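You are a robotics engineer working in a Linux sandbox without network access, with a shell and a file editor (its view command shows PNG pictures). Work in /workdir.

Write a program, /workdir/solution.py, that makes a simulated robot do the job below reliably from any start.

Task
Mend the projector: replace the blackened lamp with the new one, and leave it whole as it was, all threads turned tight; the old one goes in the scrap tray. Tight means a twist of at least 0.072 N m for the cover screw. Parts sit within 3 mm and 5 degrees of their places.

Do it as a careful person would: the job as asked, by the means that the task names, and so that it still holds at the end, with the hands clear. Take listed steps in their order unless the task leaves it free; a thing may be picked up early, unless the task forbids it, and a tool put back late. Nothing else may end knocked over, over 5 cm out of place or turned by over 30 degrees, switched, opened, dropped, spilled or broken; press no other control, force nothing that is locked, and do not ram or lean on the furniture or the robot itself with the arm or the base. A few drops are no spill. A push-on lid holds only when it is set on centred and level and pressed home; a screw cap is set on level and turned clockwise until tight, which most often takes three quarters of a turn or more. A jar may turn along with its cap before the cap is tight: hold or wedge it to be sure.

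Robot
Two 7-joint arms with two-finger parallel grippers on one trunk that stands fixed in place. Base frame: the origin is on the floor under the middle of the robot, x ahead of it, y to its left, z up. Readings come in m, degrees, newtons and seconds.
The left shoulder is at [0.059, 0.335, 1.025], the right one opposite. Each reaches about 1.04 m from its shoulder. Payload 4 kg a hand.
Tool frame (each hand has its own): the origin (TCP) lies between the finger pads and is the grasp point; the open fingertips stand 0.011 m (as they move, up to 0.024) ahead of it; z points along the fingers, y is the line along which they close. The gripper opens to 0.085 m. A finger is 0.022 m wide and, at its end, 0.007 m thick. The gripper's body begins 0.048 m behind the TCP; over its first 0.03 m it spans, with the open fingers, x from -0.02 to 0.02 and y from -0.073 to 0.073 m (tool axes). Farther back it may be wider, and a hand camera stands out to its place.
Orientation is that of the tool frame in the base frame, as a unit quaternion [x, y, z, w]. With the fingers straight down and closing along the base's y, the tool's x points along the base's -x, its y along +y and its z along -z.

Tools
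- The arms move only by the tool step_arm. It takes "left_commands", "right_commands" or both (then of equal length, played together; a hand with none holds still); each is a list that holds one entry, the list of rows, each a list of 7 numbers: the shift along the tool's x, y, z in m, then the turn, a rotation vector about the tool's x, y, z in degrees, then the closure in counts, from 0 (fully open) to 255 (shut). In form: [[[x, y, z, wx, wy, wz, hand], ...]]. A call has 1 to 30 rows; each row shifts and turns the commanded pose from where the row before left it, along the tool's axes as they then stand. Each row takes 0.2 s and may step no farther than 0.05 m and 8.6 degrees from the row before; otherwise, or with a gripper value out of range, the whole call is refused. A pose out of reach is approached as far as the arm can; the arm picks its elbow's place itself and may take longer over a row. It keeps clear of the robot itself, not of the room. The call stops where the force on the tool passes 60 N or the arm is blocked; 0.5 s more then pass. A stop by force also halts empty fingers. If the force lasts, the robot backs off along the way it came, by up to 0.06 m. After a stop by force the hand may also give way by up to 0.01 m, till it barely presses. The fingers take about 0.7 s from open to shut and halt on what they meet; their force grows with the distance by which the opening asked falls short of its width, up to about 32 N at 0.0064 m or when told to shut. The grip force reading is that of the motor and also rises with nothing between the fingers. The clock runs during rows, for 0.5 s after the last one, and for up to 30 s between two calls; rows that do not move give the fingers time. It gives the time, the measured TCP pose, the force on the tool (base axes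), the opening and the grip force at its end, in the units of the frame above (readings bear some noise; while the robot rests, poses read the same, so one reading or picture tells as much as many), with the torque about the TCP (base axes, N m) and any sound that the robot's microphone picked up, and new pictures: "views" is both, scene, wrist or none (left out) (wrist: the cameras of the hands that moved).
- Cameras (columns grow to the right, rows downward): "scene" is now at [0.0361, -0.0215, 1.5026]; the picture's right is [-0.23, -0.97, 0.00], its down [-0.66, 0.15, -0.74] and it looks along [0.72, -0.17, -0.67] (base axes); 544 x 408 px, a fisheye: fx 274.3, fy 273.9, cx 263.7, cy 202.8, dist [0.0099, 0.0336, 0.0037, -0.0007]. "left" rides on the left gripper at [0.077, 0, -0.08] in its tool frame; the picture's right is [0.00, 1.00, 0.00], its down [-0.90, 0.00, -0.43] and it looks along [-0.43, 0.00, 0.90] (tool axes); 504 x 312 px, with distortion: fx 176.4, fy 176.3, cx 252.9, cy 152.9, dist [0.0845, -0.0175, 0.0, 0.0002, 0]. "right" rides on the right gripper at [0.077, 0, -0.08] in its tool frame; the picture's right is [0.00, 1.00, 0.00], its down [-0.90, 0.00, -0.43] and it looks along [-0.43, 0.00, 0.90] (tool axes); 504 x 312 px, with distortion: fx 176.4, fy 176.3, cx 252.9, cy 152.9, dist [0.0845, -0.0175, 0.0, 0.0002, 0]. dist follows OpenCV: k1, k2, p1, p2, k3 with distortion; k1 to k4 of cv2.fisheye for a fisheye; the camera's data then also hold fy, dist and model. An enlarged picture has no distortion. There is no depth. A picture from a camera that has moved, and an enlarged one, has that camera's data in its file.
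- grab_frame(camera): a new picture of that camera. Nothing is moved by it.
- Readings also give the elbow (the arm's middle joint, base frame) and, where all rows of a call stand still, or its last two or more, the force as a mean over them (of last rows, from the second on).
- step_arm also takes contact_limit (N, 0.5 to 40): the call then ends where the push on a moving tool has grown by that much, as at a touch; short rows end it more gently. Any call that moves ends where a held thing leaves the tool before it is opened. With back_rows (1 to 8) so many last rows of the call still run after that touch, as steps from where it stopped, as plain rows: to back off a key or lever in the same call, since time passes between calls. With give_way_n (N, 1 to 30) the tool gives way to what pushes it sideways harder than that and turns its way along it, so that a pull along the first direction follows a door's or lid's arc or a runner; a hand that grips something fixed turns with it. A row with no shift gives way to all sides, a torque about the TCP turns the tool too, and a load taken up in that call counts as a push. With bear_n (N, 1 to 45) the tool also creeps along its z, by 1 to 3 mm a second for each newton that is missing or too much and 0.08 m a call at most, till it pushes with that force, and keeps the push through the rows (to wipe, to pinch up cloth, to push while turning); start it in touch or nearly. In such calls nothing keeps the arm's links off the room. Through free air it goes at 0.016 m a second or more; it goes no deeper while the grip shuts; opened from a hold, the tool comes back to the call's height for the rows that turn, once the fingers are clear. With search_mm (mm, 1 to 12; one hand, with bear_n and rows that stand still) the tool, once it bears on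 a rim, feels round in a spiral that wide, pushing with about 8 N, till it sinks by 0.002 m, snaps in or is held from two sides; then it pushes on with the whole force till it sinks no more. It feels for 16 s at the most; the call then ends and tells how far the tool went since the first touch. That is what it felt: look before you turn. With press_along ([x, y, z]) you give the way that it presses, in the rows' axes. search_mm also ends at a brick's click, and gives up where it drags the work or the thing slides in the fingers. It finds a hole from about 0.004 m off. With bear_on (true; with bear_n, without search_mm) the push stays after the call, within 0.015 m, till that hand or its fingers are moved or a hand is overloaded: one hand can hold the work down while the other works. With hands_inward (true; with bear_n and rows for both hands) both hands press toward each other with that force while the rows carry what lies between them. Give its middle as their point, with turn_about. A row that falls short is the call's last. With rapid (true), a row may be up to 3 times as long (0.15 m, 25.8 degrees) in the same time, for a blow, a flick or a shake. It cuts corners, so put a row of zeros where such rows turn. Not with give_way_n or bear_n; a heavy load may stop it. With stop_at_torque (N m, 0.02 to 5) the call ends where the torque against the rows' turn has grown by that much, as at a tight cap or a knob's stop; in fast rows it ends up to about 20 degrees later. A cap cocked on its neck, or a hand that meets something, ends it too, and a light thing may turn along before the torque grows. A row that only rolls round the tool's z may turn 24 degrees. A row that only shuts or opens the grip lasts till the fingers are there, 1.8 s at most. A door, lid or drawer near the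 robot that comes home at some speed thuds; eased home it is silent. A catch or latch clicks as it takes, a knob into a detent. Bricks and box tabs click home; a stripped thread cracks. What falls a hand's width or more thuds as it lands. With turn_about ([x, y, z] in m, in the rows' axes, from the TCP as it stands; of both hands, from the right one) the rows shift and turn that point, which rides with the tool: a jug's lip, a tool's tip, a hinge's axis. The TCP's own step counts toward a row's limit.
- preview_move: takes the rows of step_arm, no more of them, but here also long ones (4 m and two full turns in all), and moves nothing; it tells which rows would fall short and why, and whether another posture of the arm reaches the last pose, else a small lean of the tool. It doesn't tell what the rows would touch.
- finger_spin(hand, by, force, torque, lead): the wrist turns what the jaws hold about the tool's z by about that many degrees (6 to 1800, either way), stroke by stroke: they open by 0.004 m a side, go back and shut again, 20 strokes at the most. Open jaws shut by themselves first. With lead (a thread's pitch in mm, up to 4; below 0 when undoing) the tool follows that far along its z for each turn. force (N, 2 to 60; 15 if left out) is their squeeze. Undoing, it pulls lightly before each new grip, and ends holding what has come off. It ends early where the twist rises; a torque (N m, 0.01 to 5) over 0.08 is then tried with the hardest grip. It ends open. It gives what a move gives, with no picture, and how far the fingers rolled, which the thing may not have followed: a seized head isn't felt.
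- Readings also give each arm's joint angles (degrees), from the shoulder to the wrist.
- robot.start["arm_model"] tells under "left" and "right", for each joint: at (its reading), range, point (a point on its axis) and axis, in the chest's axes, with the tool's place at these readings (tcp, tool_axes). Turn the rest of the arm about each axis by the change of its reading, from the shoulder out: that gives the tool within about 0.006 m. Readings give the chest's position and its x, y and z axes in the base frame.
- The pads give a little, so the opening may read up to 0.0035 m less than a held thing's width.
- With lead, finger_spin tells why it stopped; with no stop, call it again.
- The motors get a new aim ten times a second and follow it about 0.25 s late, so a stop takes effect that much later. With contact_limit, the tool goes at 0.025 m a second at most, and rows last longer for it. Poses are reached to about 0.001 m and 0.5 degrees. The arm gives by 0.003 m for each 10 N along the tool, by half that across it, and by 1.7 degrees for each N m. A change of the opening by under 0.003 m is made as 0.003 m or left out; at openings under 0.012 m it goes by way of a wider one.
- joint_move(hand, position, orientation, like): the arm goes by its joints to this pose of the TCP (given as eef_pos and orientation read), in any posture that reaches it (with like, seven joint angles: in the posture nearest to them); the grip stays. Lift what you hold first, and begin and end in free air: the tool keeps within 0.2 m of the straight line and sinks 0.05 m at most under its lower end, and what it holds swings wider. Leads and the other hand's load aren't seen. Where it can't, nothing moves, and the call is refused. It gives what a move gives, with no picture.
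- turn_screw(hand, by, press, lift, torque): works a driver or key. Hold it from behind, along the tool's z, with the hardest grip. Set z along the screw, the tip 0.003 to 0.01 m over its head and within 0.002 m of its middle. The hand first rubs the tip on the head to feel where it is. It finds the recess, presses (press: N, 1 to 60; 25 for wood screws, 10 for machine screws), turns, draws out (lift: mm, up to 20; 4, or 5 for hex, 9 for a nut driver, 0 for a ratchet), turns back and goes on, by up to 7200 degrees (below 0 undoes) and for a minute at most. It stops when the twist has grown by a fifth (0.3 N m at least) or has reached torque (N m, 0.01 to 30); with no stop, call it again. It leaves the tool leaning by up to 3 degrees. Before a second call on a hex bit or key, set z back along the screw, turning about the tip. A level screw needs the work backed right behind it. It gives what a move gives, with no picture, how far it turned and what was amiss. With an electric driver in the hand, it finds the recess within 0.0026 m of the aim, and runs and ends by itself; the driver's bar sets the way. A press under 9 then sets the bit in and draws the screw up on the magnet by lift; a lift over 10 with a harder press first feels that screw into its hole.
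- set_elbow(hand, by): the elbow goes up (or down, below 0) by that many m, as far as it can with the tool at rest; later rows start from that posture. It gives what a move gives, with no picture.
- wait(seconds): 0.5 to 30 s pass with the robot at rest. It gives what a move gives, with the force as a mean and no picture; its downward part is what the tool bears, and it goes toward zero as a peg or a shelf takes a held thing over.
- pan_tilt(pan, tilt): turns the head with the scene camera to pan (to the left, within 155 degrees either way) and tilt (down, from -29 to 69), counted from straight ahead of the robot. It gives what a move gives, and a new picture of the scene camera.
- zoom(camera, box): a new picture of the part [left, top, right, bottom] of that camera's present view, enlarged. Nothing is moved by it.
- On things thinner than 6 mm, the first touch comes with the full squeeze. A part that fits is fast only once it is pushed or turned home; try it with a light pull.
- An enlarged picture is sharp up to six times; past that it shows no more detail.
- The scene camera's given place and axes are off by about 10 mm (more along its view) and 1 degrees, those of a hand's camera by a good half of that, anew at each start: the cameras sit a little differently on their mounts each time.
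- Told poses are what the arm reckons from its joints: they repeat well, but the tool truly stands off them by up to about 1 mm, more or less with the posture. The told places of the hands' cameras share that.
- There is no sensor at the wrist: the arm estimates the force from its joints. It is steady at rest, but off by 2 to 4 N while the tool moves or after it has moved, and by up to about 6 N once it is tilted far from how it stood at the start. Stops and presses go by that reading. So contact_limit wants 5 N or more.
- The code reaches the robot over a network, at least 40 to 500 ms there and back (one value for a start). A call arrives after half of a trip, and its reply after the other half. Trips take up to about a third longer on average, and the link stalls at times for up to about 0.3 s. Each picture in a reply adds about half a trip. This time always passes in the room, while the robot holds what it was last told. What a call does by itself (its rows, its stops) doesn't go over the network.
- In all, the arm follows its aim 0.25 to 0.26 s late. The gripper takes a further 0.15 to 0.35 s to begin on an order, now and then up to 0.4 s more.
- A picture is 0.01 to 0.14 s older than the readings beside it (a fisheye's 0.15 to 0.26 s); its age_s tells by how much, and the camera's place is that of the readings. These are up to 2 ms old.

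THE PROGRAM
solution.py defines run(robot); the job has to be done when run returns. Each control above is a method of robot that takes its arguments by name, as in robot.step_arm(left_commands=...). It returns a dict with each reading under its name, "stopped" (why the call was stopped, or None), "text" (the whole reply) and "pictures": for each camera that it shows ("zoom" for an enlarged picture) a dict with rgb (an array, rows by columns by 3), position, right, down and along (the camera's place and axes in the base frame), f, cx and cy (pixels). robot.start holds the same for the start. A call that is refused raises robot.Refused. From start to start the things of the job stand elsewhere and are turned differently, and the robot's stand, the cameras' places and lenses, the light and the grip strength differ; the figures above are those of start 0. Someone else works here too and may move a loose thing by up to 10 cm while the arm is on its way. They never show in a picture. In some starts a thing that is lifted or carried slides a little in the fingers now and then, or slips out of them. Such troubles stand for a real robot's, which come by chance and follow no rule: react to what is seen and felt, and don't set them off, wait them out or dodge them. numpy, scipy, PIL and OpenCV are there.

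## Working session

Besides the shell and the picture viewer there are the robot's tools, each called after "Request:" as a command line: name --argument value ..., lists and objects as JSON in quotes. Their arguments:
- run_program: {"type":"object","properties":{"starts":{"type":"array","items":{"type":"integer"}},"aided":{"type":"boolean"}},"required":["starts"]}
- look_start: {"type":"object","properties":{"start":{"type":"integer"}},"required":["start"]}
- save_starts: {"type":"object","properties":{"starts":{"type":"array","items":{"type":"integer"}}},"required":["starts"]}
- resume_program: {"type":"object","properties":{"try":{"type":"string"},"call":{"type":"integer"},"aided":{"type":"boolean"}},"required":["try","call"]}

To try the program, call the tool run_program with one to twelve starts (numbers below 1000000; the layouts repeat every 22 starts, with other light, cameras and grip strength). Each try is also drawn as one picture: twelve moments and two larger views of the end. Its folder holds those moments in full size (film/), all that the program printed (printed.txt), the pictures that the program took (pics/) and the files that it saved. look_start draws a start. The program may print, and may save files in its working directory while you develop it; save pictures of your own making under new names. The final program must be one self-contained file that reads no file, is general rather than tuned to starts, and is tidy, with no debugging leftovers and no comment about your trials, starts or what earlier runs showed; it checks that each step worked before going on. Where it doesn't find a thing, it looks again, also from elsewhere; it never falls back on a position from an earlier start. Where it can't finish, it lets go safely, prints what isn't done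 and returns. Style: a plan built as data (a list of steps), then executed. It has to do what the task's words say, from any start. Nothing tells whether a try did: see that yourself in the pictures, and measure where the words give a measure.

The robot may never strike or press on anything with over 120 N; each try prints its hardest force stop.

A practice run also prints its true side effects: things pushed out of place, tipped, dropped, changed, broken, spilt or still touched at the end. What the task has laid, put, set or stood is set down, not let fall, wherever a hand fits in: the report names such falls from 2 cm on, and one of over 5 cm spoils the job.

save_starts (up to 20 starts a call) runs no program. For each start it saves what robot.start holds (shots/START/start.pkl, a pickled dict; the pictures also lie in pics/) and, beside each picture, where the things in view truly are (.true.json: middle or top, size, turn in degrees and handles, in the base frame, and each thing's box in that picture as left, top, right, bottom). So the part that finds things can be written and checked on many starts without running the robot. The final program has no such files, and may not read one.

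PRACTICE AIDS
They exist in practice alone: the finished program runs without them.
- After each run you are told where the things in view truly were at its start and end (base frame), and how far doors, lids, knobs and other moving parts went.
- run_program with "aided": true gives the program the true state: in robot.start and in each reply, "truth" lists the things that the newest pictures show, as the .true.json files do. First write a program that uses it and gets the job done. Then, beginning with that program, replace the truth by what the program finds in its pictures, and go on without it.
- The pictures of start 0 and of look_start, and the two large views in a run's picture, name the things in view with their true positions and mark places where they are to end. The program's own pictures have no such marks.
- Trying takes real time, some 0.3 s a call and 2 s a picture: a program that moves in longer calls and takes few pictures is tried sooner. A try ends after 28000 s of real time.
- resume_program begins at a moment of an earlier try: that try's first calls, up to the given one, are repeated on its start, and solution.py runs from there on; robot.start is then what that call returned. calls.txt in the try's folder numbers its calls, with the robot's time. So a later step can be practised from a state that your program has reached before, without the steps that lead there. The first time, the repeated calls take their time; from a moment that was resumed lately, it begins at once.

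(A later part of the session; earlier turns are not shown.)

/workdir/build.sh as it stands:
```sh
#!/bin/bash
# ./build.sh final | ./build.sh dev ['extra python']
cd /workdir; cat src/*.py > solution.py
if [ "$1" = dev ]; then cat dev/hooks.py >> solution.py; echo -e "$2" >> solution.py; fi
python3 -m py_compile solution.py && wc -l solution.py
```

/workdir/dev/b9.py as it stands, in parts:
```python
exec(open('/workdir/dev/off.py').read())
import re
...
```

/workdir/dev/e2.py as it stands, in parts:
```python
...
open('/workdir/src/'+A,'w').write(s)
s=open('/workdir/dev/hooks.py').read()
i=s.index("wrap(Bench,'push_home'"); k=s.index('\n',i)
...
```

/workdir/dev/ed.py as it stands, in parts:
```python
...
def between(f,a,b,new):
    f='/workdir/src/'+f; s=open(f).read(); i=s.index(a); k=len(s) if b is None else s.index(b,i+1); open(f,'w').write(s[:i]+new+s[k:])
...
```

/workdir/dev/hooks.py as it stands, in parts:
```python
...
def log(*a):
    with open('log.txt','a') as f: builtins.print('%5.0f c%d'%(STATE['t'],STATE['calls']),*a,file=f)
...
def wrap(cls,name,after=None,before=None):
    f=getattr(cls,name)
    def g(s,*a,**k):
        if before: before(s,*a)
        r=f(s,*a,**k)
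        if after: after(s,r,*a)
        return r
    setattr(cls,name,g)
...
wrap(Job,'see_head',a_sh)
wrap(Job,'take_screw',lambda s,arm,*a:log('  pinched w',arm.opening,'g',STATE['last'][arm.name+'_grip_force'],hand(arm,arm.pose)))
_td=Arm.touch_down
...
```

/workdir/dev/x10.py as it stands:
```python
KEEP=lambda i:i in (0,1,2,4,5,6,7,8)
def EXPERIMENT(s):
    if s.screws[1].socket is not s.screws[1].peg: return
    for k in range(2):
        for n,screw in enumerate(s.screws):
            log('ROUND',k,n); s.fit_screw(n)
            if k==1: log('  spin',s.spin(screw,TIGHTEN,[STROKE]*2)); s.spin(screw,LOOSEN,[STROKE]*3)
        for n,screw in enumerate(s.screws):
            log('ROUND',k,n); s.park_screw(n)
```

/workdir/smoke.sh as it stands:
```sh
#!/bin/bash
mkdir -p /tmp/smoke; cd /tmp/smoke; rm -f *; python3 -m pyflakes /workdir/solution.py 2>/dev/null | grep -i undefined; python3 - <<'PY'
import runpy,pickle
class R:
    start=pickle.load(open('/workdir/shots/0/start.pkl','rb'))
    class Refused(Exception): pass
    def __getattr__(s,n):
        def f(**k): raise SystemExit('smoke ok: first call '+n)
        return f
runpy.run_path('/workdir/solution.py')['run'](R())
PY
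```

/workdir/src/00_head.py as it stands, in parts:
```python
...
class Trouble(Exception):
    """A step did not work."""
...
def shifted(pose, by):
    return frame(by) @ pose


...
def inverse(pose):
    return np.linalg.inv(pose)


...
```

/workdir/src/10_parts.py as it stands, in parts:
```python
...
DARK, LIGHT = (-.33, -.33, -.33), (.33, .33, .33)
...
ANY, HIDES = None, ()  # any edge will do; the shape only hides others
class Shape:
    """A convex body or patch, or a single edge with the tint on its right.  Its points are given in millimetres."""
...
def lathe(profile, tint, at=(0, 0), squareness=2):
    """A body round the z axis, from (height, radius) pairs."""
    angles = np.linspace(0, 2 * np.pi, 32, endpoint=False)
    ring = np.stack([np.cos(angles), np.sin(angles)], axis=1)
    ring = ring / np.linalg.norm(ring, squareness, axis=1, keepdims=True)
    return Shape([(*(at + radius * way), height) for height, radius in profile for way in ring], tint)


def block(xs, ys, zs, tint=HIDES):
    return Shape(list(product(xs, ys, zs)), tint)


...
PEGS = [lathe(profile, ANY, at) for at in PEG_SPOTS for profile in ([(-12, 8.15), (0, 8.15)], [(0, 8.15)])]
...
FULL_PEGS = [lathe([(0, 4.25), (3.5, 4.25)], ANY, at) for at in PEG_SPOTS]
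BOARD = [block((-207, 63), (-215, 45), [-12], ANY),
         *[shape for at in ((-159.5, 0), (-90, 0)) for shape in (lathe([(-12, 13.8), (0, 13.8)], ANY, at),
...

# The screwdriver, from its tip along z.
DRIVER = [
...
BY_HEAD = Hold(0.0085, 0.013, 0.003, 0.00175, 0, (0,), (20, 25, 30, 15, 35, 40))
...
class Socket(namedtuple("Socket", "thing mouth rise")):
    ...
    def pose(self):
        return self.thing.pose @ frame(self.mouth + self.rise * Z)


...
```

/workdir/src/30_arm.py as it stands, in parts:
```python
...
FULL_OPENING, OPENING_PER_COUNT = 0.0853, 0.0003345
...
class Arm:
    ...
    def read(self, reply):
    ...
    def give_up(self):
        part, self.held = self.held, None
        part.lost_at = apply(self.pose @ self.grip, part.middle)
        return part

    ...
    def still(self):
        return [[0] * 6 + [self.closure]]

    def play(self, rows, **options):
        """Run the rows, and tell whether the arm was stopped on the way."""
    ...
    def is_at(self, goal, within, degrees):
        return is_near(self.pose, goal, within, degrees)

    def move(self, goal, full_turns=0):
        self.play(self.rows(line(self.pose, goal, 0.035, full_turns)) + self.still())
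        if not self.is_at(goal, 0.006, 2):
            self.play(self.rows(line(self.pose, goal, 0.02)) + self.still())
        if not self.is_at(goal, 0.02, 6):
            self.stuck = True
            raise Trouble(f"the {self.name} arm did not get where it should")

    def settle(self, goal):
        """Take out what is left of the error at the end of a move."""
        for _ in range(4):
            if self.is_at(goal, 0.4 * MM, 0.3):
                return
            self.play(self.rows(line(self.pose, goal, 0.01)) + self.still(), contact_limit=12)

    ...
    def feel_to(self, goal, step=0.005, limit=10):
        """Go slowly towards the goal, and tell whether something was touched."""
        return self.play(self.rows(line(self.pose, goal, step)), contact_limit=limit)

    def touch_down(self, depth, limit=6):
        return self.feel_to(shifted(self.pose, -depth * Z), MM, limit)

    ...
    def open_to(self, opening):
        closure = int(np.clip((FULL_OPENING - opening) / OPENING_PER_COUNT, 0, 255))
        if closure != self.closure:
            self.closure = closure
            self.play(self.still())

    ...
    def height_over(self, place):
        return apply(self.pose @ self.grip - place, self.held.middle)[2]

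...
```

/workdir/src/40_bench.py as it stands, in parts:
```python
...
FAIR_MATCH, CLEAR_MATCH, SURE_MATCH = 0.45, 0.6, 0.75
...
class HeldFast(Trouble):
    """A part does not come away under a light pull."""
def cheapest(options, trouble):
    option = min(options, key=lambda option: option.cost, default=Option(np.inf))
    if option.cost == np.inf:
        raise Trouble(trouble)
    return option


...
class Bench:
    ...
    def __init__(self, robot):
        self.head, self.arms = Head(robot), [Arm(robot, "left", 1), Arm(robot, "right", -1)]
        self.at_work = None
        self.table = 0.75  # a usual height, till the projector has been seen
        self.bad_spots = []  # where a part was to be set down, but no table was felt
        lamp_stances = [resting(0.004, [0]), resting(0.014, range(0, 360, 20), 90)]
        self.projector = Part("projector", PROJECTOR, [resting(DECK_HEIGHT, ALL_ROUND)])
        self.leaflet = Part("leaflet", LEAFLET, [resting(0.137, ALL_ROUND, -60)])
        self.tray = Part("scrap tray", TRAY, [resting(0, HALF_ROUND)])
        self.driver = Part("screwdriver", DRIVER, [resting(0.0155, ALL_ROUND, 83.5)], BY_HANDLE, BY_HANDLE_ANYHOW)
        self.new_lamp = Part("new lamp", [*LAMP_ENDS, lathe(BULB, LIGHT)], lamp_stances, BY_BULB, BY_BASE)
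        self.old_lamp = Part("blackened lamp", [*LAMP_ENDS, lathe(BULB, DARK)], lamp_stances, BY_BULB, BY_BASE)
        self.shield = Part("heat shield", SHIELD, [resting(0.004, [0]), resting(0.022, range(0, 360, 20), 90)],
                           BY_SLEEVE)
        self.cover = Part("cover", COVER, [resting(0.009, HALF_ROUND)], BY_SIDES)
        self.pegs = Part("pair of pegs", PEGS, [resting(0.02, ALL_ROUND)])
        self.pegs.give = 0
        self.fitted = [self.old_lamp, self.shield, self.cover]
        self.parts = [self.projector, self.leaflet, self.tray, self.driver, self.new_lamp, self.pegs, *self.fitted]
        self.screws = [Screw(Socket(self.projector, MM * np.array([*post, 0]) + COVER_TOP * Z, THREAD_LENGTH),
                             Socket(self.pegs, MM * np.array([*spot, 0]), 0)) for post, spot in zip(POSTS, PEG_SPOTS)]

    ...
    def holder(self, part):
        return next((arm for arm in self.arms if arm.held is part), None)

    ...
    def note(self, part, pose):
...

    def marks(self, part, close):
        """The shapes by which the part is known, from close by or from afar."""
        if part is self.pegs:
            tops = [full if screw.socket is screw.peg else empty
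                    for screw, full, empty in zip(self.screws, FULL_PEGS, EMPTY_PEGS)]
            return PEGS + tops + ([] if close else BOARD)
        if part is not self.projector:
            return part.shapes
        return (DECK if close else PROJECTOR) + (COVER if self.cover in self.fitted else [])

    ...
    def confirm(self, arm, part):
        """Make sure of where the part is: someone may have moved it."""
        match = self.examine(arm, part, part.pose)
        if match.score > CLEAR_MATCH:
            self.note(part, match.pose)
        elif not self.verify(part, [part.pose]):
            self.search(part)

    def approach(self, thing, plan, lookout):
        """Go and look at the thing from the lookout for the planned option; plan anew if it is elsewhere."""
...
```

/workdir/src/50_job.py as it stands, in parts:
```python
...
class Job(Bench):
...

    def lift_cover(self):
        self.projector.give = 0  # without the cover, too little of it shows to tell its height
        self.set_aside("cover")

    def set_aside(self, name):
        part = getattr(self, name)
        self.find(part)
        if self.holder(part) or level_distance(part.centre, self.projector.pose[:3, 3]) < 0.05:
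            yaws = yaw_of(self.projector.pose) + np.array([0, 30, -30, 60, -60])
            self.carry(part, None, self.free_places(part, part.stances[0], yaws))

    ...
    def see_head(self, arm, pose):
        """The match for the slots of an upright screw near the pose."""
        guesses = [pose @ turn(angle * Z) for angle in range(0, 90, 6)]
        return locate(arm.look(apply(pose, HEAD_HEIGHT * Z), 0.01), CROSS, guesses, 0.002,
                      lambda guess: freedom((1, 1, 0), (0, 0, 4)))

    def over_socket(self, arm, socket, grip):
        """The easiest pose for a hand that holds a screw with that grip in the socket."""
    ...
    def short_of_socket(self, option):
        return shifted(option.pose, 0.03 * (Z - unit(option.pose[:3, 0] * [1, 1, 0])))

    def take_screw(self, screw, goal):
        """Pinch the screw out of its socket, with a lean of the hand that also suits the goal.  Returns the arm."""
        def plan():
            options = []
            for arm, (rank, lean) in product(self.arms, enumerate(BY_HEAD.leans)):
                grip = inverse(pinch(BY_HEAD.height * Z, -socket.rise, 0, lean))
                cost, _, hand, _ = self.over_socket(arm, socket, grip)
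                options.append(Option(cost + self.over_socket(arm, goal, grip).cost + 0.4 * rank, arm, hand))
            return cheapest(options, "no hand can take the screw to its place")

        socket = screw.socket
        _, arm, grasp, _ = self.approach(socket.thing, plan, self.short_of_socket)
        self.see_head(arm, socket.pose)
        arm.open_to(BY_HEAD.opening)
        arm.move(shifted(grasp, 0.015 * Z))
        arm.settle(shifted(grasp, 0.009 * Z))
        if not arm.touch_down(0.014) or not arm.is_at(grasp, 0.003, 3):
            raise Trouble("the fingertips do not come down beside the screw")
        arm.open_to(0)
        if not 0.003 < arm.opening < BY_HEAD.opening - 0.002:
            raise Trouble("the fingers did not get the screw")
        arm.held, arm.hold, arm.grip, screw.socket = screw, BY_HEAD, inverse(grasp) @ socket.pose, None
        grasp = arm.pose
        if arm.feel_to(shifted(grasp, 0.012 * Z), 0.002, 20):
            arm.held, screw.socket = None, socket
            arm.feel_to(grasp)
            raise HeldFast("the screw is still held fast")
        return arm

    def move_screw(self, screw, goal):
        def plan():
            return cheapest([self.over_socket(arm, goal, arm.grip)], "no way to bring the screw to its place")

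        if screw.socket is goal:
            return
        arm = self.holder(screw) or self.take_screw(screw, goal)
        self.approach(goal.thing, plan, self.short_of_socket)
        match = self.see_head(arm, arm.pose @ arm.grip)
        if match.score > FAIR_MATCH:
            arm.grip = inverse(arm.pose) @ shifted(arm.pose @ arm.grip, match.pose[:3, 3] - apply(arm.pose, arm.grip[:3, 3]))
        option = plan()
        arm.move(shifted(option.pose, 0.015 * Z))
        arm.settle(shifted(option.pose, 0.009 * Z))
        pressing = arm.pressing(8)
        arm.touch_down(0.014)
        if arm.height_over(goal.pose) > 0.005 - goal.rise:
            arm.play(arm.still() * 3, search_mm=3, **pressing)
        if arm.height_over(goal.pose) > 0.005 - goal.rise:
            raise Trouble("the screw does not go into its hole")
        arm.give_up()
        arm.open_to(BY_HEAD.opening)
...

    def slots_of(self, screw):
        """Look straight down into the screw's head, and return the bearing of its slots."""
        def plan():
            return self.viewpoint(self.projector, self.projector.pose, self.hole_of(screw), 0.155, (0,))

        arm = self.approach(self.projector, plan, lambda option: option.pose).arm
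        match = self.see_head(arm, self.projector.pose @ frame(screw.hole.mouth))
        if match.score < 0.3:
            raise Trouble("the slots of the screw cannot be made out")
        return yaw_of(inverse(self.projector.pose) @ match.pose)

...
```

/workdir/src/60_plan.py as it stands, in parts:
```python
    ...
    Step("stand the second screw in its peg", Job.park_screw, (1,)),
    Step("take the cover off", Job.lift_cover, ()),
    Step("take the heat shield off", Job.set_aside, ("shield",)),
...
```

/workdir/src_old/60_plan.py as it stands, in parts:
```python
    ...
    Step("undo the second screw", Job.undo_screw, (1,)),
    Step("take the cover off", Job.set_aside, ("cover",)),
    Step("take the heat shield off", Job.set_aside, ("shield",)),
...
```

View /workdir/runs/052_start10/film.png

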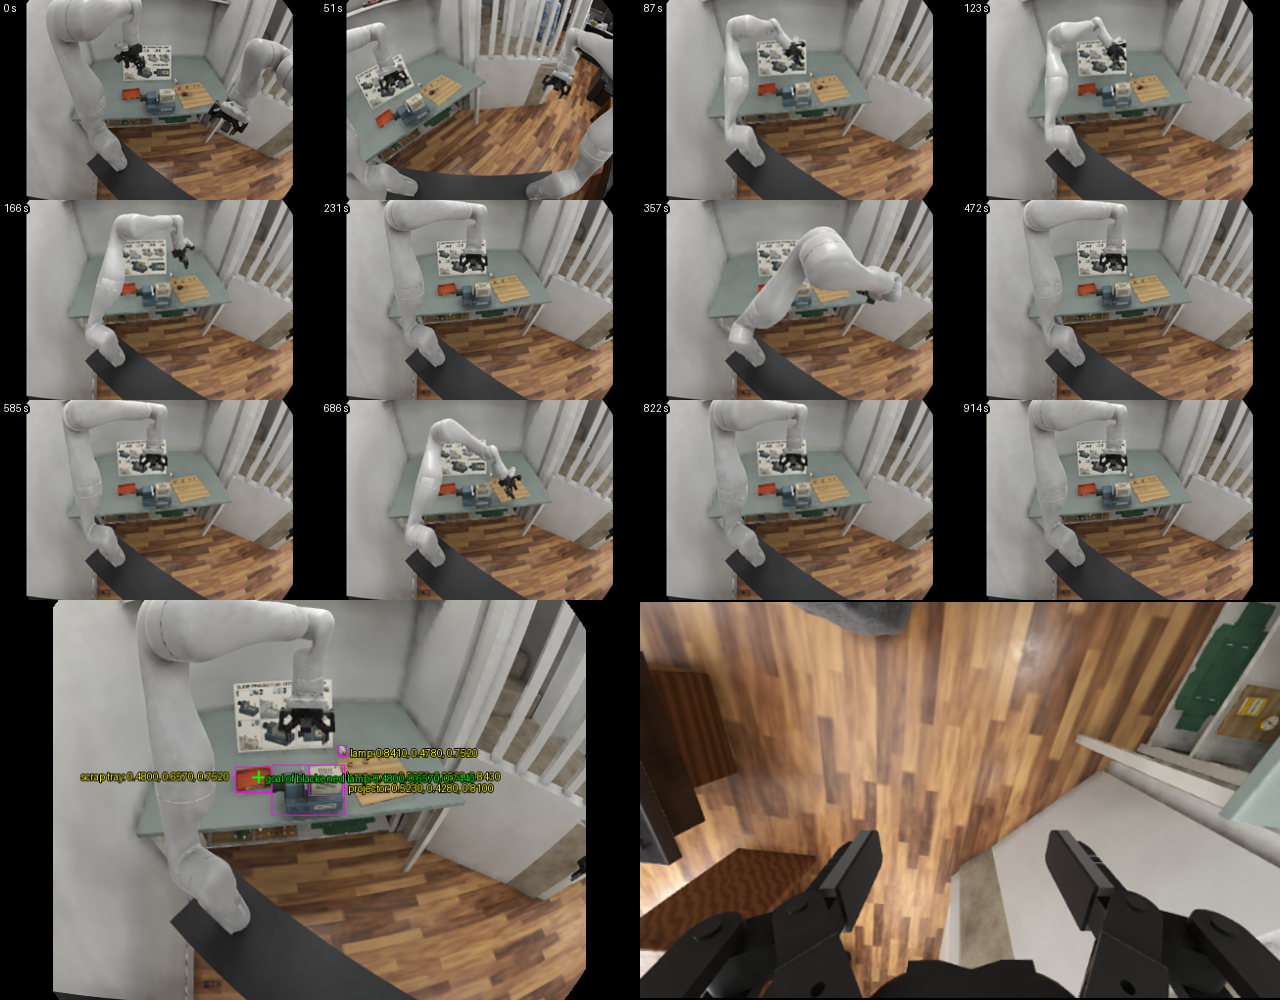

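```bash
cd /workdir && cat > /tmp/e.py <<'EOF'
import sys; sys.path.insert(0,'/workdir/dev'); from ed import *
between(P,'BOARD = [','# The screwdriver, from','''BOARD_CORNER = [Shape([(63, 45, -12), end], ANY) for end in ((-45, 45, -12), (63, -30, -12))]
BOARD = [block((-207, 63), (-215, 45), [-12], ANY),
         *[lathe([(-12, 13.8), (0, 13.8)], ANY, (x, 0)) for x in (-159.5, -90)],
         *[lathe([(0, 8.9)], DARK, (x, 0)) for x in (-159.5, -90)]]

''')
sub(B,"return PEGS + tops + ([] if close else BOARD)","return PEGS + tops + (BOARD_CORNER if close else BOARD)")
sub(B,"        self.pegs.give = 0\n","")
sub(B,'''    def marks(self, part, close):''','''    def note_table(self, height):
        """Take the table's height from a touch, which is surer than a match."""
        for thing in (self.pegs, self.projector):
            thing.give = 0
            self.note(thing, shifted(thing.pose, (height + (thing.stances[0].pose - thing.pose)[2, 3]) * Z))

    def marks(self, part, close):''')
between(J,'    def lift_cover(self):','    def set_aside','')
sub(L,'Job.lift_cover, ())','Job.set_aside, ("cover",))')
between(J,'        socket = screw.socket\n','    def slots_of','''        socket = screw.socket
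        _, arm, grasp, _ = self.approach(socket.thing, plan, self.short_of_socket)
        seen = self.check_socket(arm, screw)
        grasp = shifted(grasp, (seen - socket.pose)[:3, 3])
        arm.open_to(BY_HEAD.opening)
        arm.move(shifted(grasp, 0.015 * Z))
        arm.settle(shifted(grasp, 0.008 * Z))
        if not arm.touch_down(0.02) or not arm.is_at(grasp, 0.003, 3):
            raise Trouble("the fingertips do not come down beside the screw")
        higher = (arm.pose - grasp)[2, 3]
        arm.open_to(0)
        if not 0.003 < arm.opening < BY_HEAD.opening - 0.002:
            raise Trouble("the fingers did not get the screw")
        self.note_table(self.table + higher)
        grasp, grip = arm.pose, inverse(arm.pose) @ shifted(seen, higher * Z)
        arm.held, arm.hold, arm.grip, screw.socket = screw, BY_HEAD, shifted(grip, -grip[1, 3] * Y), None
        if arm.feel_to(shifted(grasp, 0.012 * Z), 0.002, 20):
            arm.held, screw.socket = None, socket
            arm.feel_to(grasp)
            raise HeldFast("the screw is still held fast")
        return arm

    def move_screw(self, screw, goal):
        def plan():
            return cheapest([self.over_socket(arm, goal, arm.grip)], "no way to bring the screw to its place")

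        def is_outside():
            return arm.height_over(goal.pose) + goal.rise > 0.0048

        if screw.socket is goal:
            return
        arm = self.holder(screw) or self.take_screw(screw, goal)
        option = self.approach(goal.thing, plan, self.short_of_socket)
        arm.move(shifted(option.pose, 0.015 * Z))
        arm.settle(shifted(option.pose, (0.009 - goal.rise) * Z))
        pressing = arm.pressing(8)
        arm.touch_down(0.018)
        if is_outside():
            arm.play(arm.still() * 3, search_mm=2, **pressing)
        if is_outside():
            raise Trouble("the screw does not go into its hole")
        arm.give_up().socket = goal
        arm.open_to(BY_HEAD.opening)
        arm.feel_to(shifted(arm.pose, 0.01 * Z), 0.002)
        arm.move(self.short_of_socket(option))
        arm.open_to(FULL_OPENING)
        self.confirm(arm, goal.thing)
        self.check_socket(arm, screw)

    def check_socket(self, arm, screw):
        """Look whether the screw stands in its socket, and return its pose."""
        match = self.see_head(arm, screw.socket.pose)
        if match.score < FAIR_MATCH:
            screw.socket = None
            raise Trouble("the screw is not in its hole")
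        return match.pose

''')
EOF
python3 /tmp/e.py; grep -n "give" src/*.py; sed -i "s/^KEEP=.*/KEEP=lambda i:i in (0,1,2,4,5,6,7,8)/" dev/x10.py
python3 - <<'EOF'
s=open('/workdir/dev/hooks.py').read()
s=s.replace("wrap(Job,'take_screw'","wrap(Bench,'note_table',None,lambda s,h:log('  table %.4f was %.4f'%(h,s.table)))\nwrap(Job,'take_screw'")
open('/workdir/dev/hooks.py','w').write(s)
EOF
```

```text
src/00_head.py:4:screwdriver breaks the cover screws loose and gives them their last, tight turn; the fingers spin them out and in.
src/00_head.py:101:    """How far apart two boxes are at least; each is given by its eight corners."""
src/10_parts.py:12:    """A convex body or patch, or a single edge with the tint on its right.  Its points are given in millimetres."""
src/10_parts.py:148:        self.give = 4 if self.radius > 0.1 else 1.5  # millimetres that a match may raise or lower it
src/10_parts.py:168:        return freedom((10, 10, self.give), (0, 0, 0 if self.is_round(pose) else 5))
src/20_vision.py:4:FAINT_EDGE = 0.012  # a slope of brightness, per pixel, that grain alone can give
src/20_vision.py:166:    """The best match within reach of one of the guesses, the likeliest first; slack gives a pose's freedom."""
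src/30_arm.py:145:            raise Trouble(f"the {self.give_up().name} slipped out of the fingers")
src/30_arm.py:147:    def give_up(self):
src/40_bench.py:148:            thing.give = 0
src/40_bench.py:403:        part = arm.give_up()
src/50_job.py:197:        """Lay the part on a free place from which a new grip can take it on; goals gives the poses to go on to."""
src/50_job.py:301:        arm.give_up().socket = goal
```

```bash
cd /workdir && ./build.sh dev "ATTEMPTS=3" && ./smoke.sh
```

```text
2029 solution.py
smoke ok: first call step_arm
```

Request:
run_program --starts '[1,2,6,10,12,19,18,13,16,17,20,21]' --aided true

```text
start 1: the program ran to its end; ended at 603 s after 337 calls; force stops 0; side effects: none; picture: runs/053_start1/film.png
truly, at the start (base frame, m): projector middle [0.535, 0.442, 0.81], turned -62.0 degrees; lamp middle [0.819, 0.433, 0.776], turned -78.0 degrees; lamp cover middle [0.562, 0.389, 0.843], turned -62.0 degrees; cover screw middle [0.532, 0.414, 0.882], turned -62.0 degrees; scrap tray top [0.437, 0.664, 0.744], turned -56.0 degrees; scrap tray middle [0.437, 0.664, 0.752], turned -56.0 degrees; stubby screwdriver middle [0.755, 0.325, 0.764], turned -50.0 degrees
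truly, at the end (base frame, m): projector middle [0.536, 0.442, 0.81], turned -63.0 degrees; lamp middle [0.819, 0.433, 0.776], turned -78.0 degrees; lamp cover middle [0.563, 0.388, 0.843], turned -63.0 degrees; cover screw middle [0.531, 0.415, 0.885], turned -1.0 degrees; scrap tray top [0.437, 0.664, 0.744], turned -56.0 degrees; stubby screwdriver middle [0.755, 0.325, 0.764], turned -50.0 degrees; scrap tray middle [0.437, 0.664, 0.752], turned -56.0 degrees; projector board middle [0.79, 0.275, 0.75], turned -50.0 degrees
CRASH AttributeError("'NoneType' object has no attribute 'thing'")

start 2: the program ran to its end; ended at 1804 s after 992 calls; force stops 0; side effects: none; picture: runs/053_start2/film.png
truly, at the start (base frame, m): projector middle [0.596, 0.149, 0.81], turned -76.0 degrees; lamp middle [0.843, -0.049, 0.752], turned -90.0 degrees; lamp cover middle [0.611, 0.091, 0.843], turned -76.0 degrees; cover screw middle [0.587, 0.123, 0.882], turned -76.0 degrees; scrap tray top [0.671, 0.38, 0.744], turned -122.0 degrees; scrap tray middle [0.671, 0.38, 0.752], turned -122.0 degrees
truly, at the end (base frame, m): projector middle [0.597, 0.149, 0.81], turned -77.0 degrees; lamp cover middle [0.611, 0.091, 0.843], turned -77.0 degrees; cover screw middle [0.588, 0.123, 0.882], turned -38.0 degrees; blackened lamp middle [0.672, 0.382, 0.772], turned 67.0 degrees; scrap tray top [0.671, 0.38, 0.744], turned -122.0 degrees; scrap tray middle [0.671, 0.38, 0.752], turned -122.0 degrees; projector board middle [0.651, -0.169, 0.75], turned -89.0 degrees
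The projector is mended.

start 6: the program ran to its end; ended at 760 s after 418 calls; force stops 0; side effects: none; picture: runs/053_start6/film.png
truly, at the start (base frame, m): projector middle [0.696, 0.137, 0.81], turned -116.0 degrees; lamp middle [0.73, -0.056, 0.776], turned 50.0 degrees; lamp cover middle [0.67, 0.084, 0.843], turned -116.0 degrees; scrap tray top [0.724, 0.367, 0.744], turned -107.0 degrees; stubby screwdriver middle [0.682, -0.105, 0.764], turned -87.0 degrees; projector board middle [0.68, -0.166, 0.75], turned -87.0 degrees
truly, at the end (base frame, m): projector middle [0.696, 0.137, 0.81], turned -116.0 degrees; lamp middle [0.637, -0.221, 0.776], turned 79.0 degrees; lamp cover middle [0.669, 0.084, 0.843], turned -116.0 degrees; cover screw middle [0.768, -0.211, 0.759], turned -28.0 degrees; cover screw middle [0.77, -0.255, 0.759], turned -25.0 degrees; scrap tray top [0.724, 0.367, 0.744], turned -107.0 degrees; stubby screwdriver middle [0.684, -0.103, 0.764], turned -89.0 degrees; projector board middle [0.68, -0.166, 0.75], turned -87.0 degrees; scrap tray middle [0.724, 0.367, 0.752], turned -107.0 degrees
CRASH AttributeError("'NoneType' object has no attribute 'thing'")

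start 10: the program ran to its end; ended at 1414 s after 795 calls; force stops 0; side effects: none; picture: runs/053_start10/film.png
truly, at the start (base frame, m): projector middle [0.523, 0.428, 0.81], turned -45.0 degrees; lamp middle [0.841, 0.478, 0.752], turned 145.0 degrees; lamp cover middle [0.565, 0.386, 0.843], turned -45.0 degrees; cover screw middle [0.601, 0.371, 0.882], turned -45.0 degrees; cover screw middle [0.529, 0.401, 0.882], turned -45.0 degrees; scrap tray top [0.48, 0.657, 0.744], turned -41.0 degrees; scrap tray middle [0.48, 0.657, 0.752], turned -41.0 degrees
truly, at the end (base frame, m): projector middle [0.524, 0.427, 0.81], turned -45.0 degrees; lamp middle [0.567, 0.385, 0.835], turned 107.0 degrees; lamp cover middle [0.567, 0.385, 0.843], turned -44.0 degrees; cover screw middle [0.603, 0.371, 0.882], turned 89.0 degrees; cover screw middle [0.53, 0.4, 0.885], turned 68.0 degrees; blackened lamp middle [0.481, 0.657, 0.772], turned -41.0 degrees; scrap tray top [0.48, 0.657, 0.744], turned -41.0 degrees; stubby screwdriver middle [0.762, 0.323, 0.764], turned -36.0 degrees; scrap tray middle [0.48, 0.657, 0.752], turned -41.0 degrees; projector board middle [0.809, 0.283, 0.75], turned -36.0 degrees
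CRASH AttributeError("'NoneType' object has no attribute 'thing'")

start 12: the program ran to its end; ended at 670 s after 390 calls; force stops 0; side effects: none; picture: runs/053_start12/film.png
truly, at the start (base frame, m): projector middle [0.611, 0.038, 0.81], turned -105.0 degrees; lamp middle [0.743, -0.15, 0.776], turned 43.0 degrees; lamp cover middle [0.595, -0.019, 0.843], turned -105.0 degrees; cover screw middle [0.6, -0.058, 0.882], turned -105.0 degrees; scrap tray top [0.682, 0.273, 0.744], turned -80.0 degrees; stubby screwdriver middle [0.676, -0.213, 0.764], turned -84.0 degrees; projector board middle [0.677, -0.273, 0.75], turned -84.0 degrees
truly, at the end (base frame, m): projector middle [0.611, 0.038, 0.81], turned -105.0 degrees; lamp middle [0.641, -0.33, 0.776], turned 41.0 degrees; lamp cover middle [0.595, -0.02, 0.843], turned -105.0 degrees; cover screw middle [0.766, -0.314, 0.759], turned -40.0 degrees; cover screw middle [0.771, -0.359, 0.759], turned -25.0 degrees; scrap tray top [0.682, 0.273, 0.744], turned -80.0 degrees; stubby screwdriver middle [0.677, -0.212, 0.764], turned -85.0 degrees; projector board middle [0.677, -0.273, 0.75], turned -84.0 degrees; scrap tray middle [0.682, 0.273, 0.752], turned -80.0 degrees; projector leaflet middle [0.989, -0.017, 0.873], turned -86.0 degrees
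CRASH AttributeError("'NoneType' object has no attribute 'thing'")

start 19: the program ran to its end; ended at 705 s after 341 calls; force stops 0; side effects: none; picture: runs/053_start19/film.png
truly, at the start (base frame, m): projector middle [0.599, 0.03, 0.81], turned -111.0 degrees; lamp middle [0.824, -0.186, 0.768], turned 0.0 degrees; lamp cover middle [0.577, -0.026, 0.843], turned -111.0 degrees; scrap tray top [0.712, 0.265, 0.744], turned -92.0 degrees
truly, at the end (base frame, m): projector middle [0.598, 0.03, 0.81], turned -112.0 degrees; lamp middle [0.824, -0.186, 0.768], turned 0.0 degrees; lamp cover middle [0.576, -0.026, 0.843], turned -112.0 degrees; cover screw middle [0.751, -0.305, 0.759], turned -32.0 degrees; cover screw middle [0.65, -0.329, 0.753], turned -115.0 degrees; scrap tray top [0.712, 0.265, 0.744], turned -92.0 degrees; projector board middle [0.667, -0.255, 0.75], turned -90.0 degrees; stubby screwdriver middle [0.672, -0.195, 0.764], turned -91.0 degrees; scrap tray middle [0.712, 0.265, 0.752], turned -92.0 degrees
CRASH AttributeError("'NoneType' object has no attribute 'thing'")

start 18: the program ran to its end; ended at 808 s after 448 calls; force stops 0; side effects: none; picture: runs/053_start18/film.png
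truly, at the start (base frame, m): projector middle [0.589, 0.144, 0.81], turned -79.0 degrees; lamp middle [0.833, -0.03, 0.752], turned 93.0 degrees; lamp cover middle [0.6, 0.086, 0.843], turned -79.0 degrees; cover screw middle [0.579, 0.118, 0.882], turned -79.0 degrees; scrap tray top [0.681, 0.392, 0.744], turned -110.0 degrees; scrap tray middle [0.681, 0.392, 0.752], turned -110.0 degrees
truly, at the end (base frame, m): projector middle [0.589, 0.144, 0.81], turned -79.0 degrees; lamp middle [0.597, -0.18, 0.776], turned -148.0 degrees; lamp cover middle [0.6, 0.085, 0.843], turned -80.0 degrees; cover screw middle [0.759, -0.217, 0.759], turned 14.0 degrees; cover screw middle [0.756, -0.262, 0.765], turned 19.0 degrees; scrap tray top [0.681, 0.392, 0.744], turned -110.0 degrees; projector board middle [0.67, -0.172, 0.75], turned -86.0 degrees; stubby screwdriver middle [0.674, -0.111, 0.764], turned -88.0 degrees; scrap tray middle [0.681, 0.392, 0.752], turned -110.0 degrees
CRASH AttributeError("'NoneType' object has no attribute 'thing'")

start 13: the program ran to its end; ended at 593 s after 325 calls; force stops 0; side effects: none; picture: runs/053_start13/film.png
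truly, at the start (base frame, m): projector middle [0.701, 0.141, 0.81], turned -77.0 degrees; lamp middle [0.594, -0.044, 0.776], turned 70.0 degrees; lamp cover middle [0.714, 0.083, 0.843], turned -77.0 degrees; scrap tray top [0.724, 0.377, 0.744], turned -110.0 degrees; stubby screwdriver middle [0.655, -0.092, 0.764], turned -89.0 degrees; projector board middle [0.651, -0.152, 0.75], turned -89.0 degrees
truly, at the end (base frame, m): projector middle [0.676, 0.152, 0.81], turned -78.0 degrees; lamp middle [0.571, 0.543, 0.768], turned 68.0 degrees; lamp cover middle [0.688, 0.094, 0.843], turned -79.0 degrees; cover screw middle [0.736, -0.201, 0.759], turned 30.0 degrees; scrap tray top [0.724, 0.377, 0.744], turned -110.0 degrees; stubby screwdriver middle [0.656, -0.092, 0.764], turned -90.0 degrees; projector board middle [0.651, -0.152, 0.75], turned -89.0 degrees; scrap tray middle [0.724, 0.377, 0.752], turned -110.0 degrees; projector leaflet middle [0.975, 0.17, 0.873], turned -91.0 degrees
CRASH AttributeError("'NoneType' object has no attribute 'thing'")

start 16: the program ran to its end; ended at 1814 s after 1059 calls; force stops 0; side effects: none; picture: runs/053_start16/film.png
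truly, at the start (base frame, m): projector middle [0.552, 0.443, 0.81], turned -31.0 degrees; lamp middle [0.675, 0.317, 0.776], turned -106.0 degrees; lamp cover middle [0.603, 0.412, 0.843], turned -31.0 degrees; cover screw middle [0.642, 0.407, 0.882], turned -31.0 degrees; cover screw middle [0.564, 0.418, 0.882], turned -31.0 degrees; scrap tray top [0.431, 0.69, 0.744], turned -32.0 degrees; scrap tray middle [0.431, 0.69, 0.752], turned -32.0 degrees
truly, at the end (base frame, m): projector middle [0.553, 0.443, 0.81], turned -32.0 degrees; lamp middle [0.603, 0.411, 0.835], turned -137.0 degrees; lamp cover middle [0.604, 0.411, 0.843], turned -32.0 degrees; cover screw middle [0.565, 0.418, 0.882], turned -77.0 degrees; blackened lamp middle [0.432, 0.69, 0.772], turned -32.0 degrees; scrap tray top [0.431, 0.69, 0.744], turned -32.0 degrees; stubby screwdriver middle [0.77, 0.335, 0.765], turned -48.0 degrees; scrap tray middle [0.431, 0.69, 0.752], turned -32.0 degrees
The projector is mended.

start 17: the program ran to its end; ended at 1011 s after 545 calls; force stops 0; side effects: none; picture: runs/053_start17/film.png
truly, at the start (base frame, m): projector middle [0.67, 0.034, 0.81], turned -113.0 degrees; lamp middle [0.728, -0.159, 0.776], turned 39.0 degrees; lamp cover middle [0.647, -0.021, 0.843], turned -113.0 degrees; cover screw middle [0.646, -0.06, 0.882], turned -113.0 degrees; cover screw middle [0.647, 0.018, 0.882], turned -113.0 degrees; scrap tray top [0.675, 0.271, 0.744], turned -102.0 degrees; scrap tray middle [0.675, 0.271, 0.752], turned -102.0 degrees
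truly, at the end (base frame, m): projector middle [0.67, 0.034, 0.81], turned -113.0 degrees; lamp middle [0.64, -0.319, 0.776], turned 39.0 degrees; lamp cover middle [0.647, -0.021, 0.843], turned -114.0 degrees; cover screw middle [0.765, -0.31, 0.759], turned -27.0 degrees; cover screw middle [0.769, -0.355, 0.759], turned -35.0 degrees; scrap tray top [0.675, 0.271, 0.744], turned -102.0 degrees; stubby screwdriver middle [0.679, -0.205, 0.764], turned -86.0 degrees; projector board middle [0.678, -0.265, 0.75], turned -87.0 degrees; scrap tray middle [0.675, 0.271, 0.752], turned -102.0 degrees
CRASH AttributeError("'NoneType' object has no attribute 'thing'")

start 20: the program ran to its end; ended at 2061 s after 992 calls; force stops 0; side effects: none; picture: runs/053_start20/film.png
truly, at the start (base frame, m): projector middle [0.693, -0.06, 0.81], turned -78.0 degrees; lamp middle [0.837, -0.314, 0.753], turned -97.0 degrees; lamp cover middle [0.705, -0.118, 0.843], turned -78.0 degrees; cover screw middle [0.683, -0.086, 0.882], turned -78.0 degrees; scrap tray top [0.676, 0.17, 0.744], turned -100.0 degrees; stubby screwdriver middle [0.672, -0.315, 0.764], turned -95.0 degrees; projector board middle [0.661, -0.374, 0.75], turned -95.0 degrees; scrap tray middle [0.676, 0.17, 0.752], turned -100.0 degrees
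truly, at the end (base frame, m): projector middle [0.693, -0.061, 0.81], turned -78.0 degrees; lamp middle [0.705, -0.119, 0.835], turned -158.0 degrees; lamp cover middle [0.704, -0.12, 0.843], turned -78.0 degrees; cover screw middle [0.727, -0.152, 0.882], turned 7.0 degrees; cover screw middle [0.683, -0.087, 0.882], turned -19.0 degrees; blackened lamp middle [0.675, 0.17, 0.772], turned -11.0 degrees; scrap tray top [0.676, 0.17, 0.744], turned -100.0 degrees; projector board middle [0.662, -0.375, 0.75], turned -96.0 degrees; stubby screwdriver middle [0.673, -0.314, 0.764], turned -95.0 degrees; scrap tray middle [0.676, 0.17, 0.752], turned -100.0 degrees
The projector is mended.

start 21: the program ran to its end; ended at 860 s after 485 calls; force stops 0; side effects: none; picture: runs/053_start21/film.png
truly, at the start (base frame, m): projector middle [0.707, 0.136, 0.81], turned -99.0 degrees; lamp middle [0.715, -0.073, 0.776], turned 23.0 degrees; lamp cover middle [0.698, 0.078, 0.843], turned -99.0 degrees; scrap tray top [0.68, 0.396, 0.744], turned -121.0 degrees; stubby screwdriver middle [0.663, -0.094, 0.764], turned -86.0 degrees; projector board middle [0.662, -0.154, 0.75], turned -86.0 degrees; scrap tray middle [0.68, 0.396, 0.752], turned -121.0 degrees
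truly, at the end (base frame, m): projector middle [0.695, 0.14, 0.81], turned -101.0 degrees; lamp middle [0.625, -0.214, 0.776], turned 23.0 degrees; lamp cover middle [0.683, 0.082, 0.843], turned -101.0 degrees; cover screw middle [0.751, -0.198, 0.759], turned -28.0 degrees; cover screw middle [0.753, -0.243, 0.759], turned -23.0 degrees; scrap tray top [0.68, 0.396, 0.744], turned -121.0 degrees; stubby screwdriver middle [0.664, -0.095, 0.764], turned -87.0 degrees; projector board middle [0.662, -0.154, 0.75], turned -86.0 degrees; scrap tray middle [0.68, 0.396, 0.752], turned -121.0 degrees; projector leaflet middle [0.972, 0.084, 0.873], turned -80.0 degrees
CRASH AttributeError("'NoneType' object has no attribute 'thing'")
```

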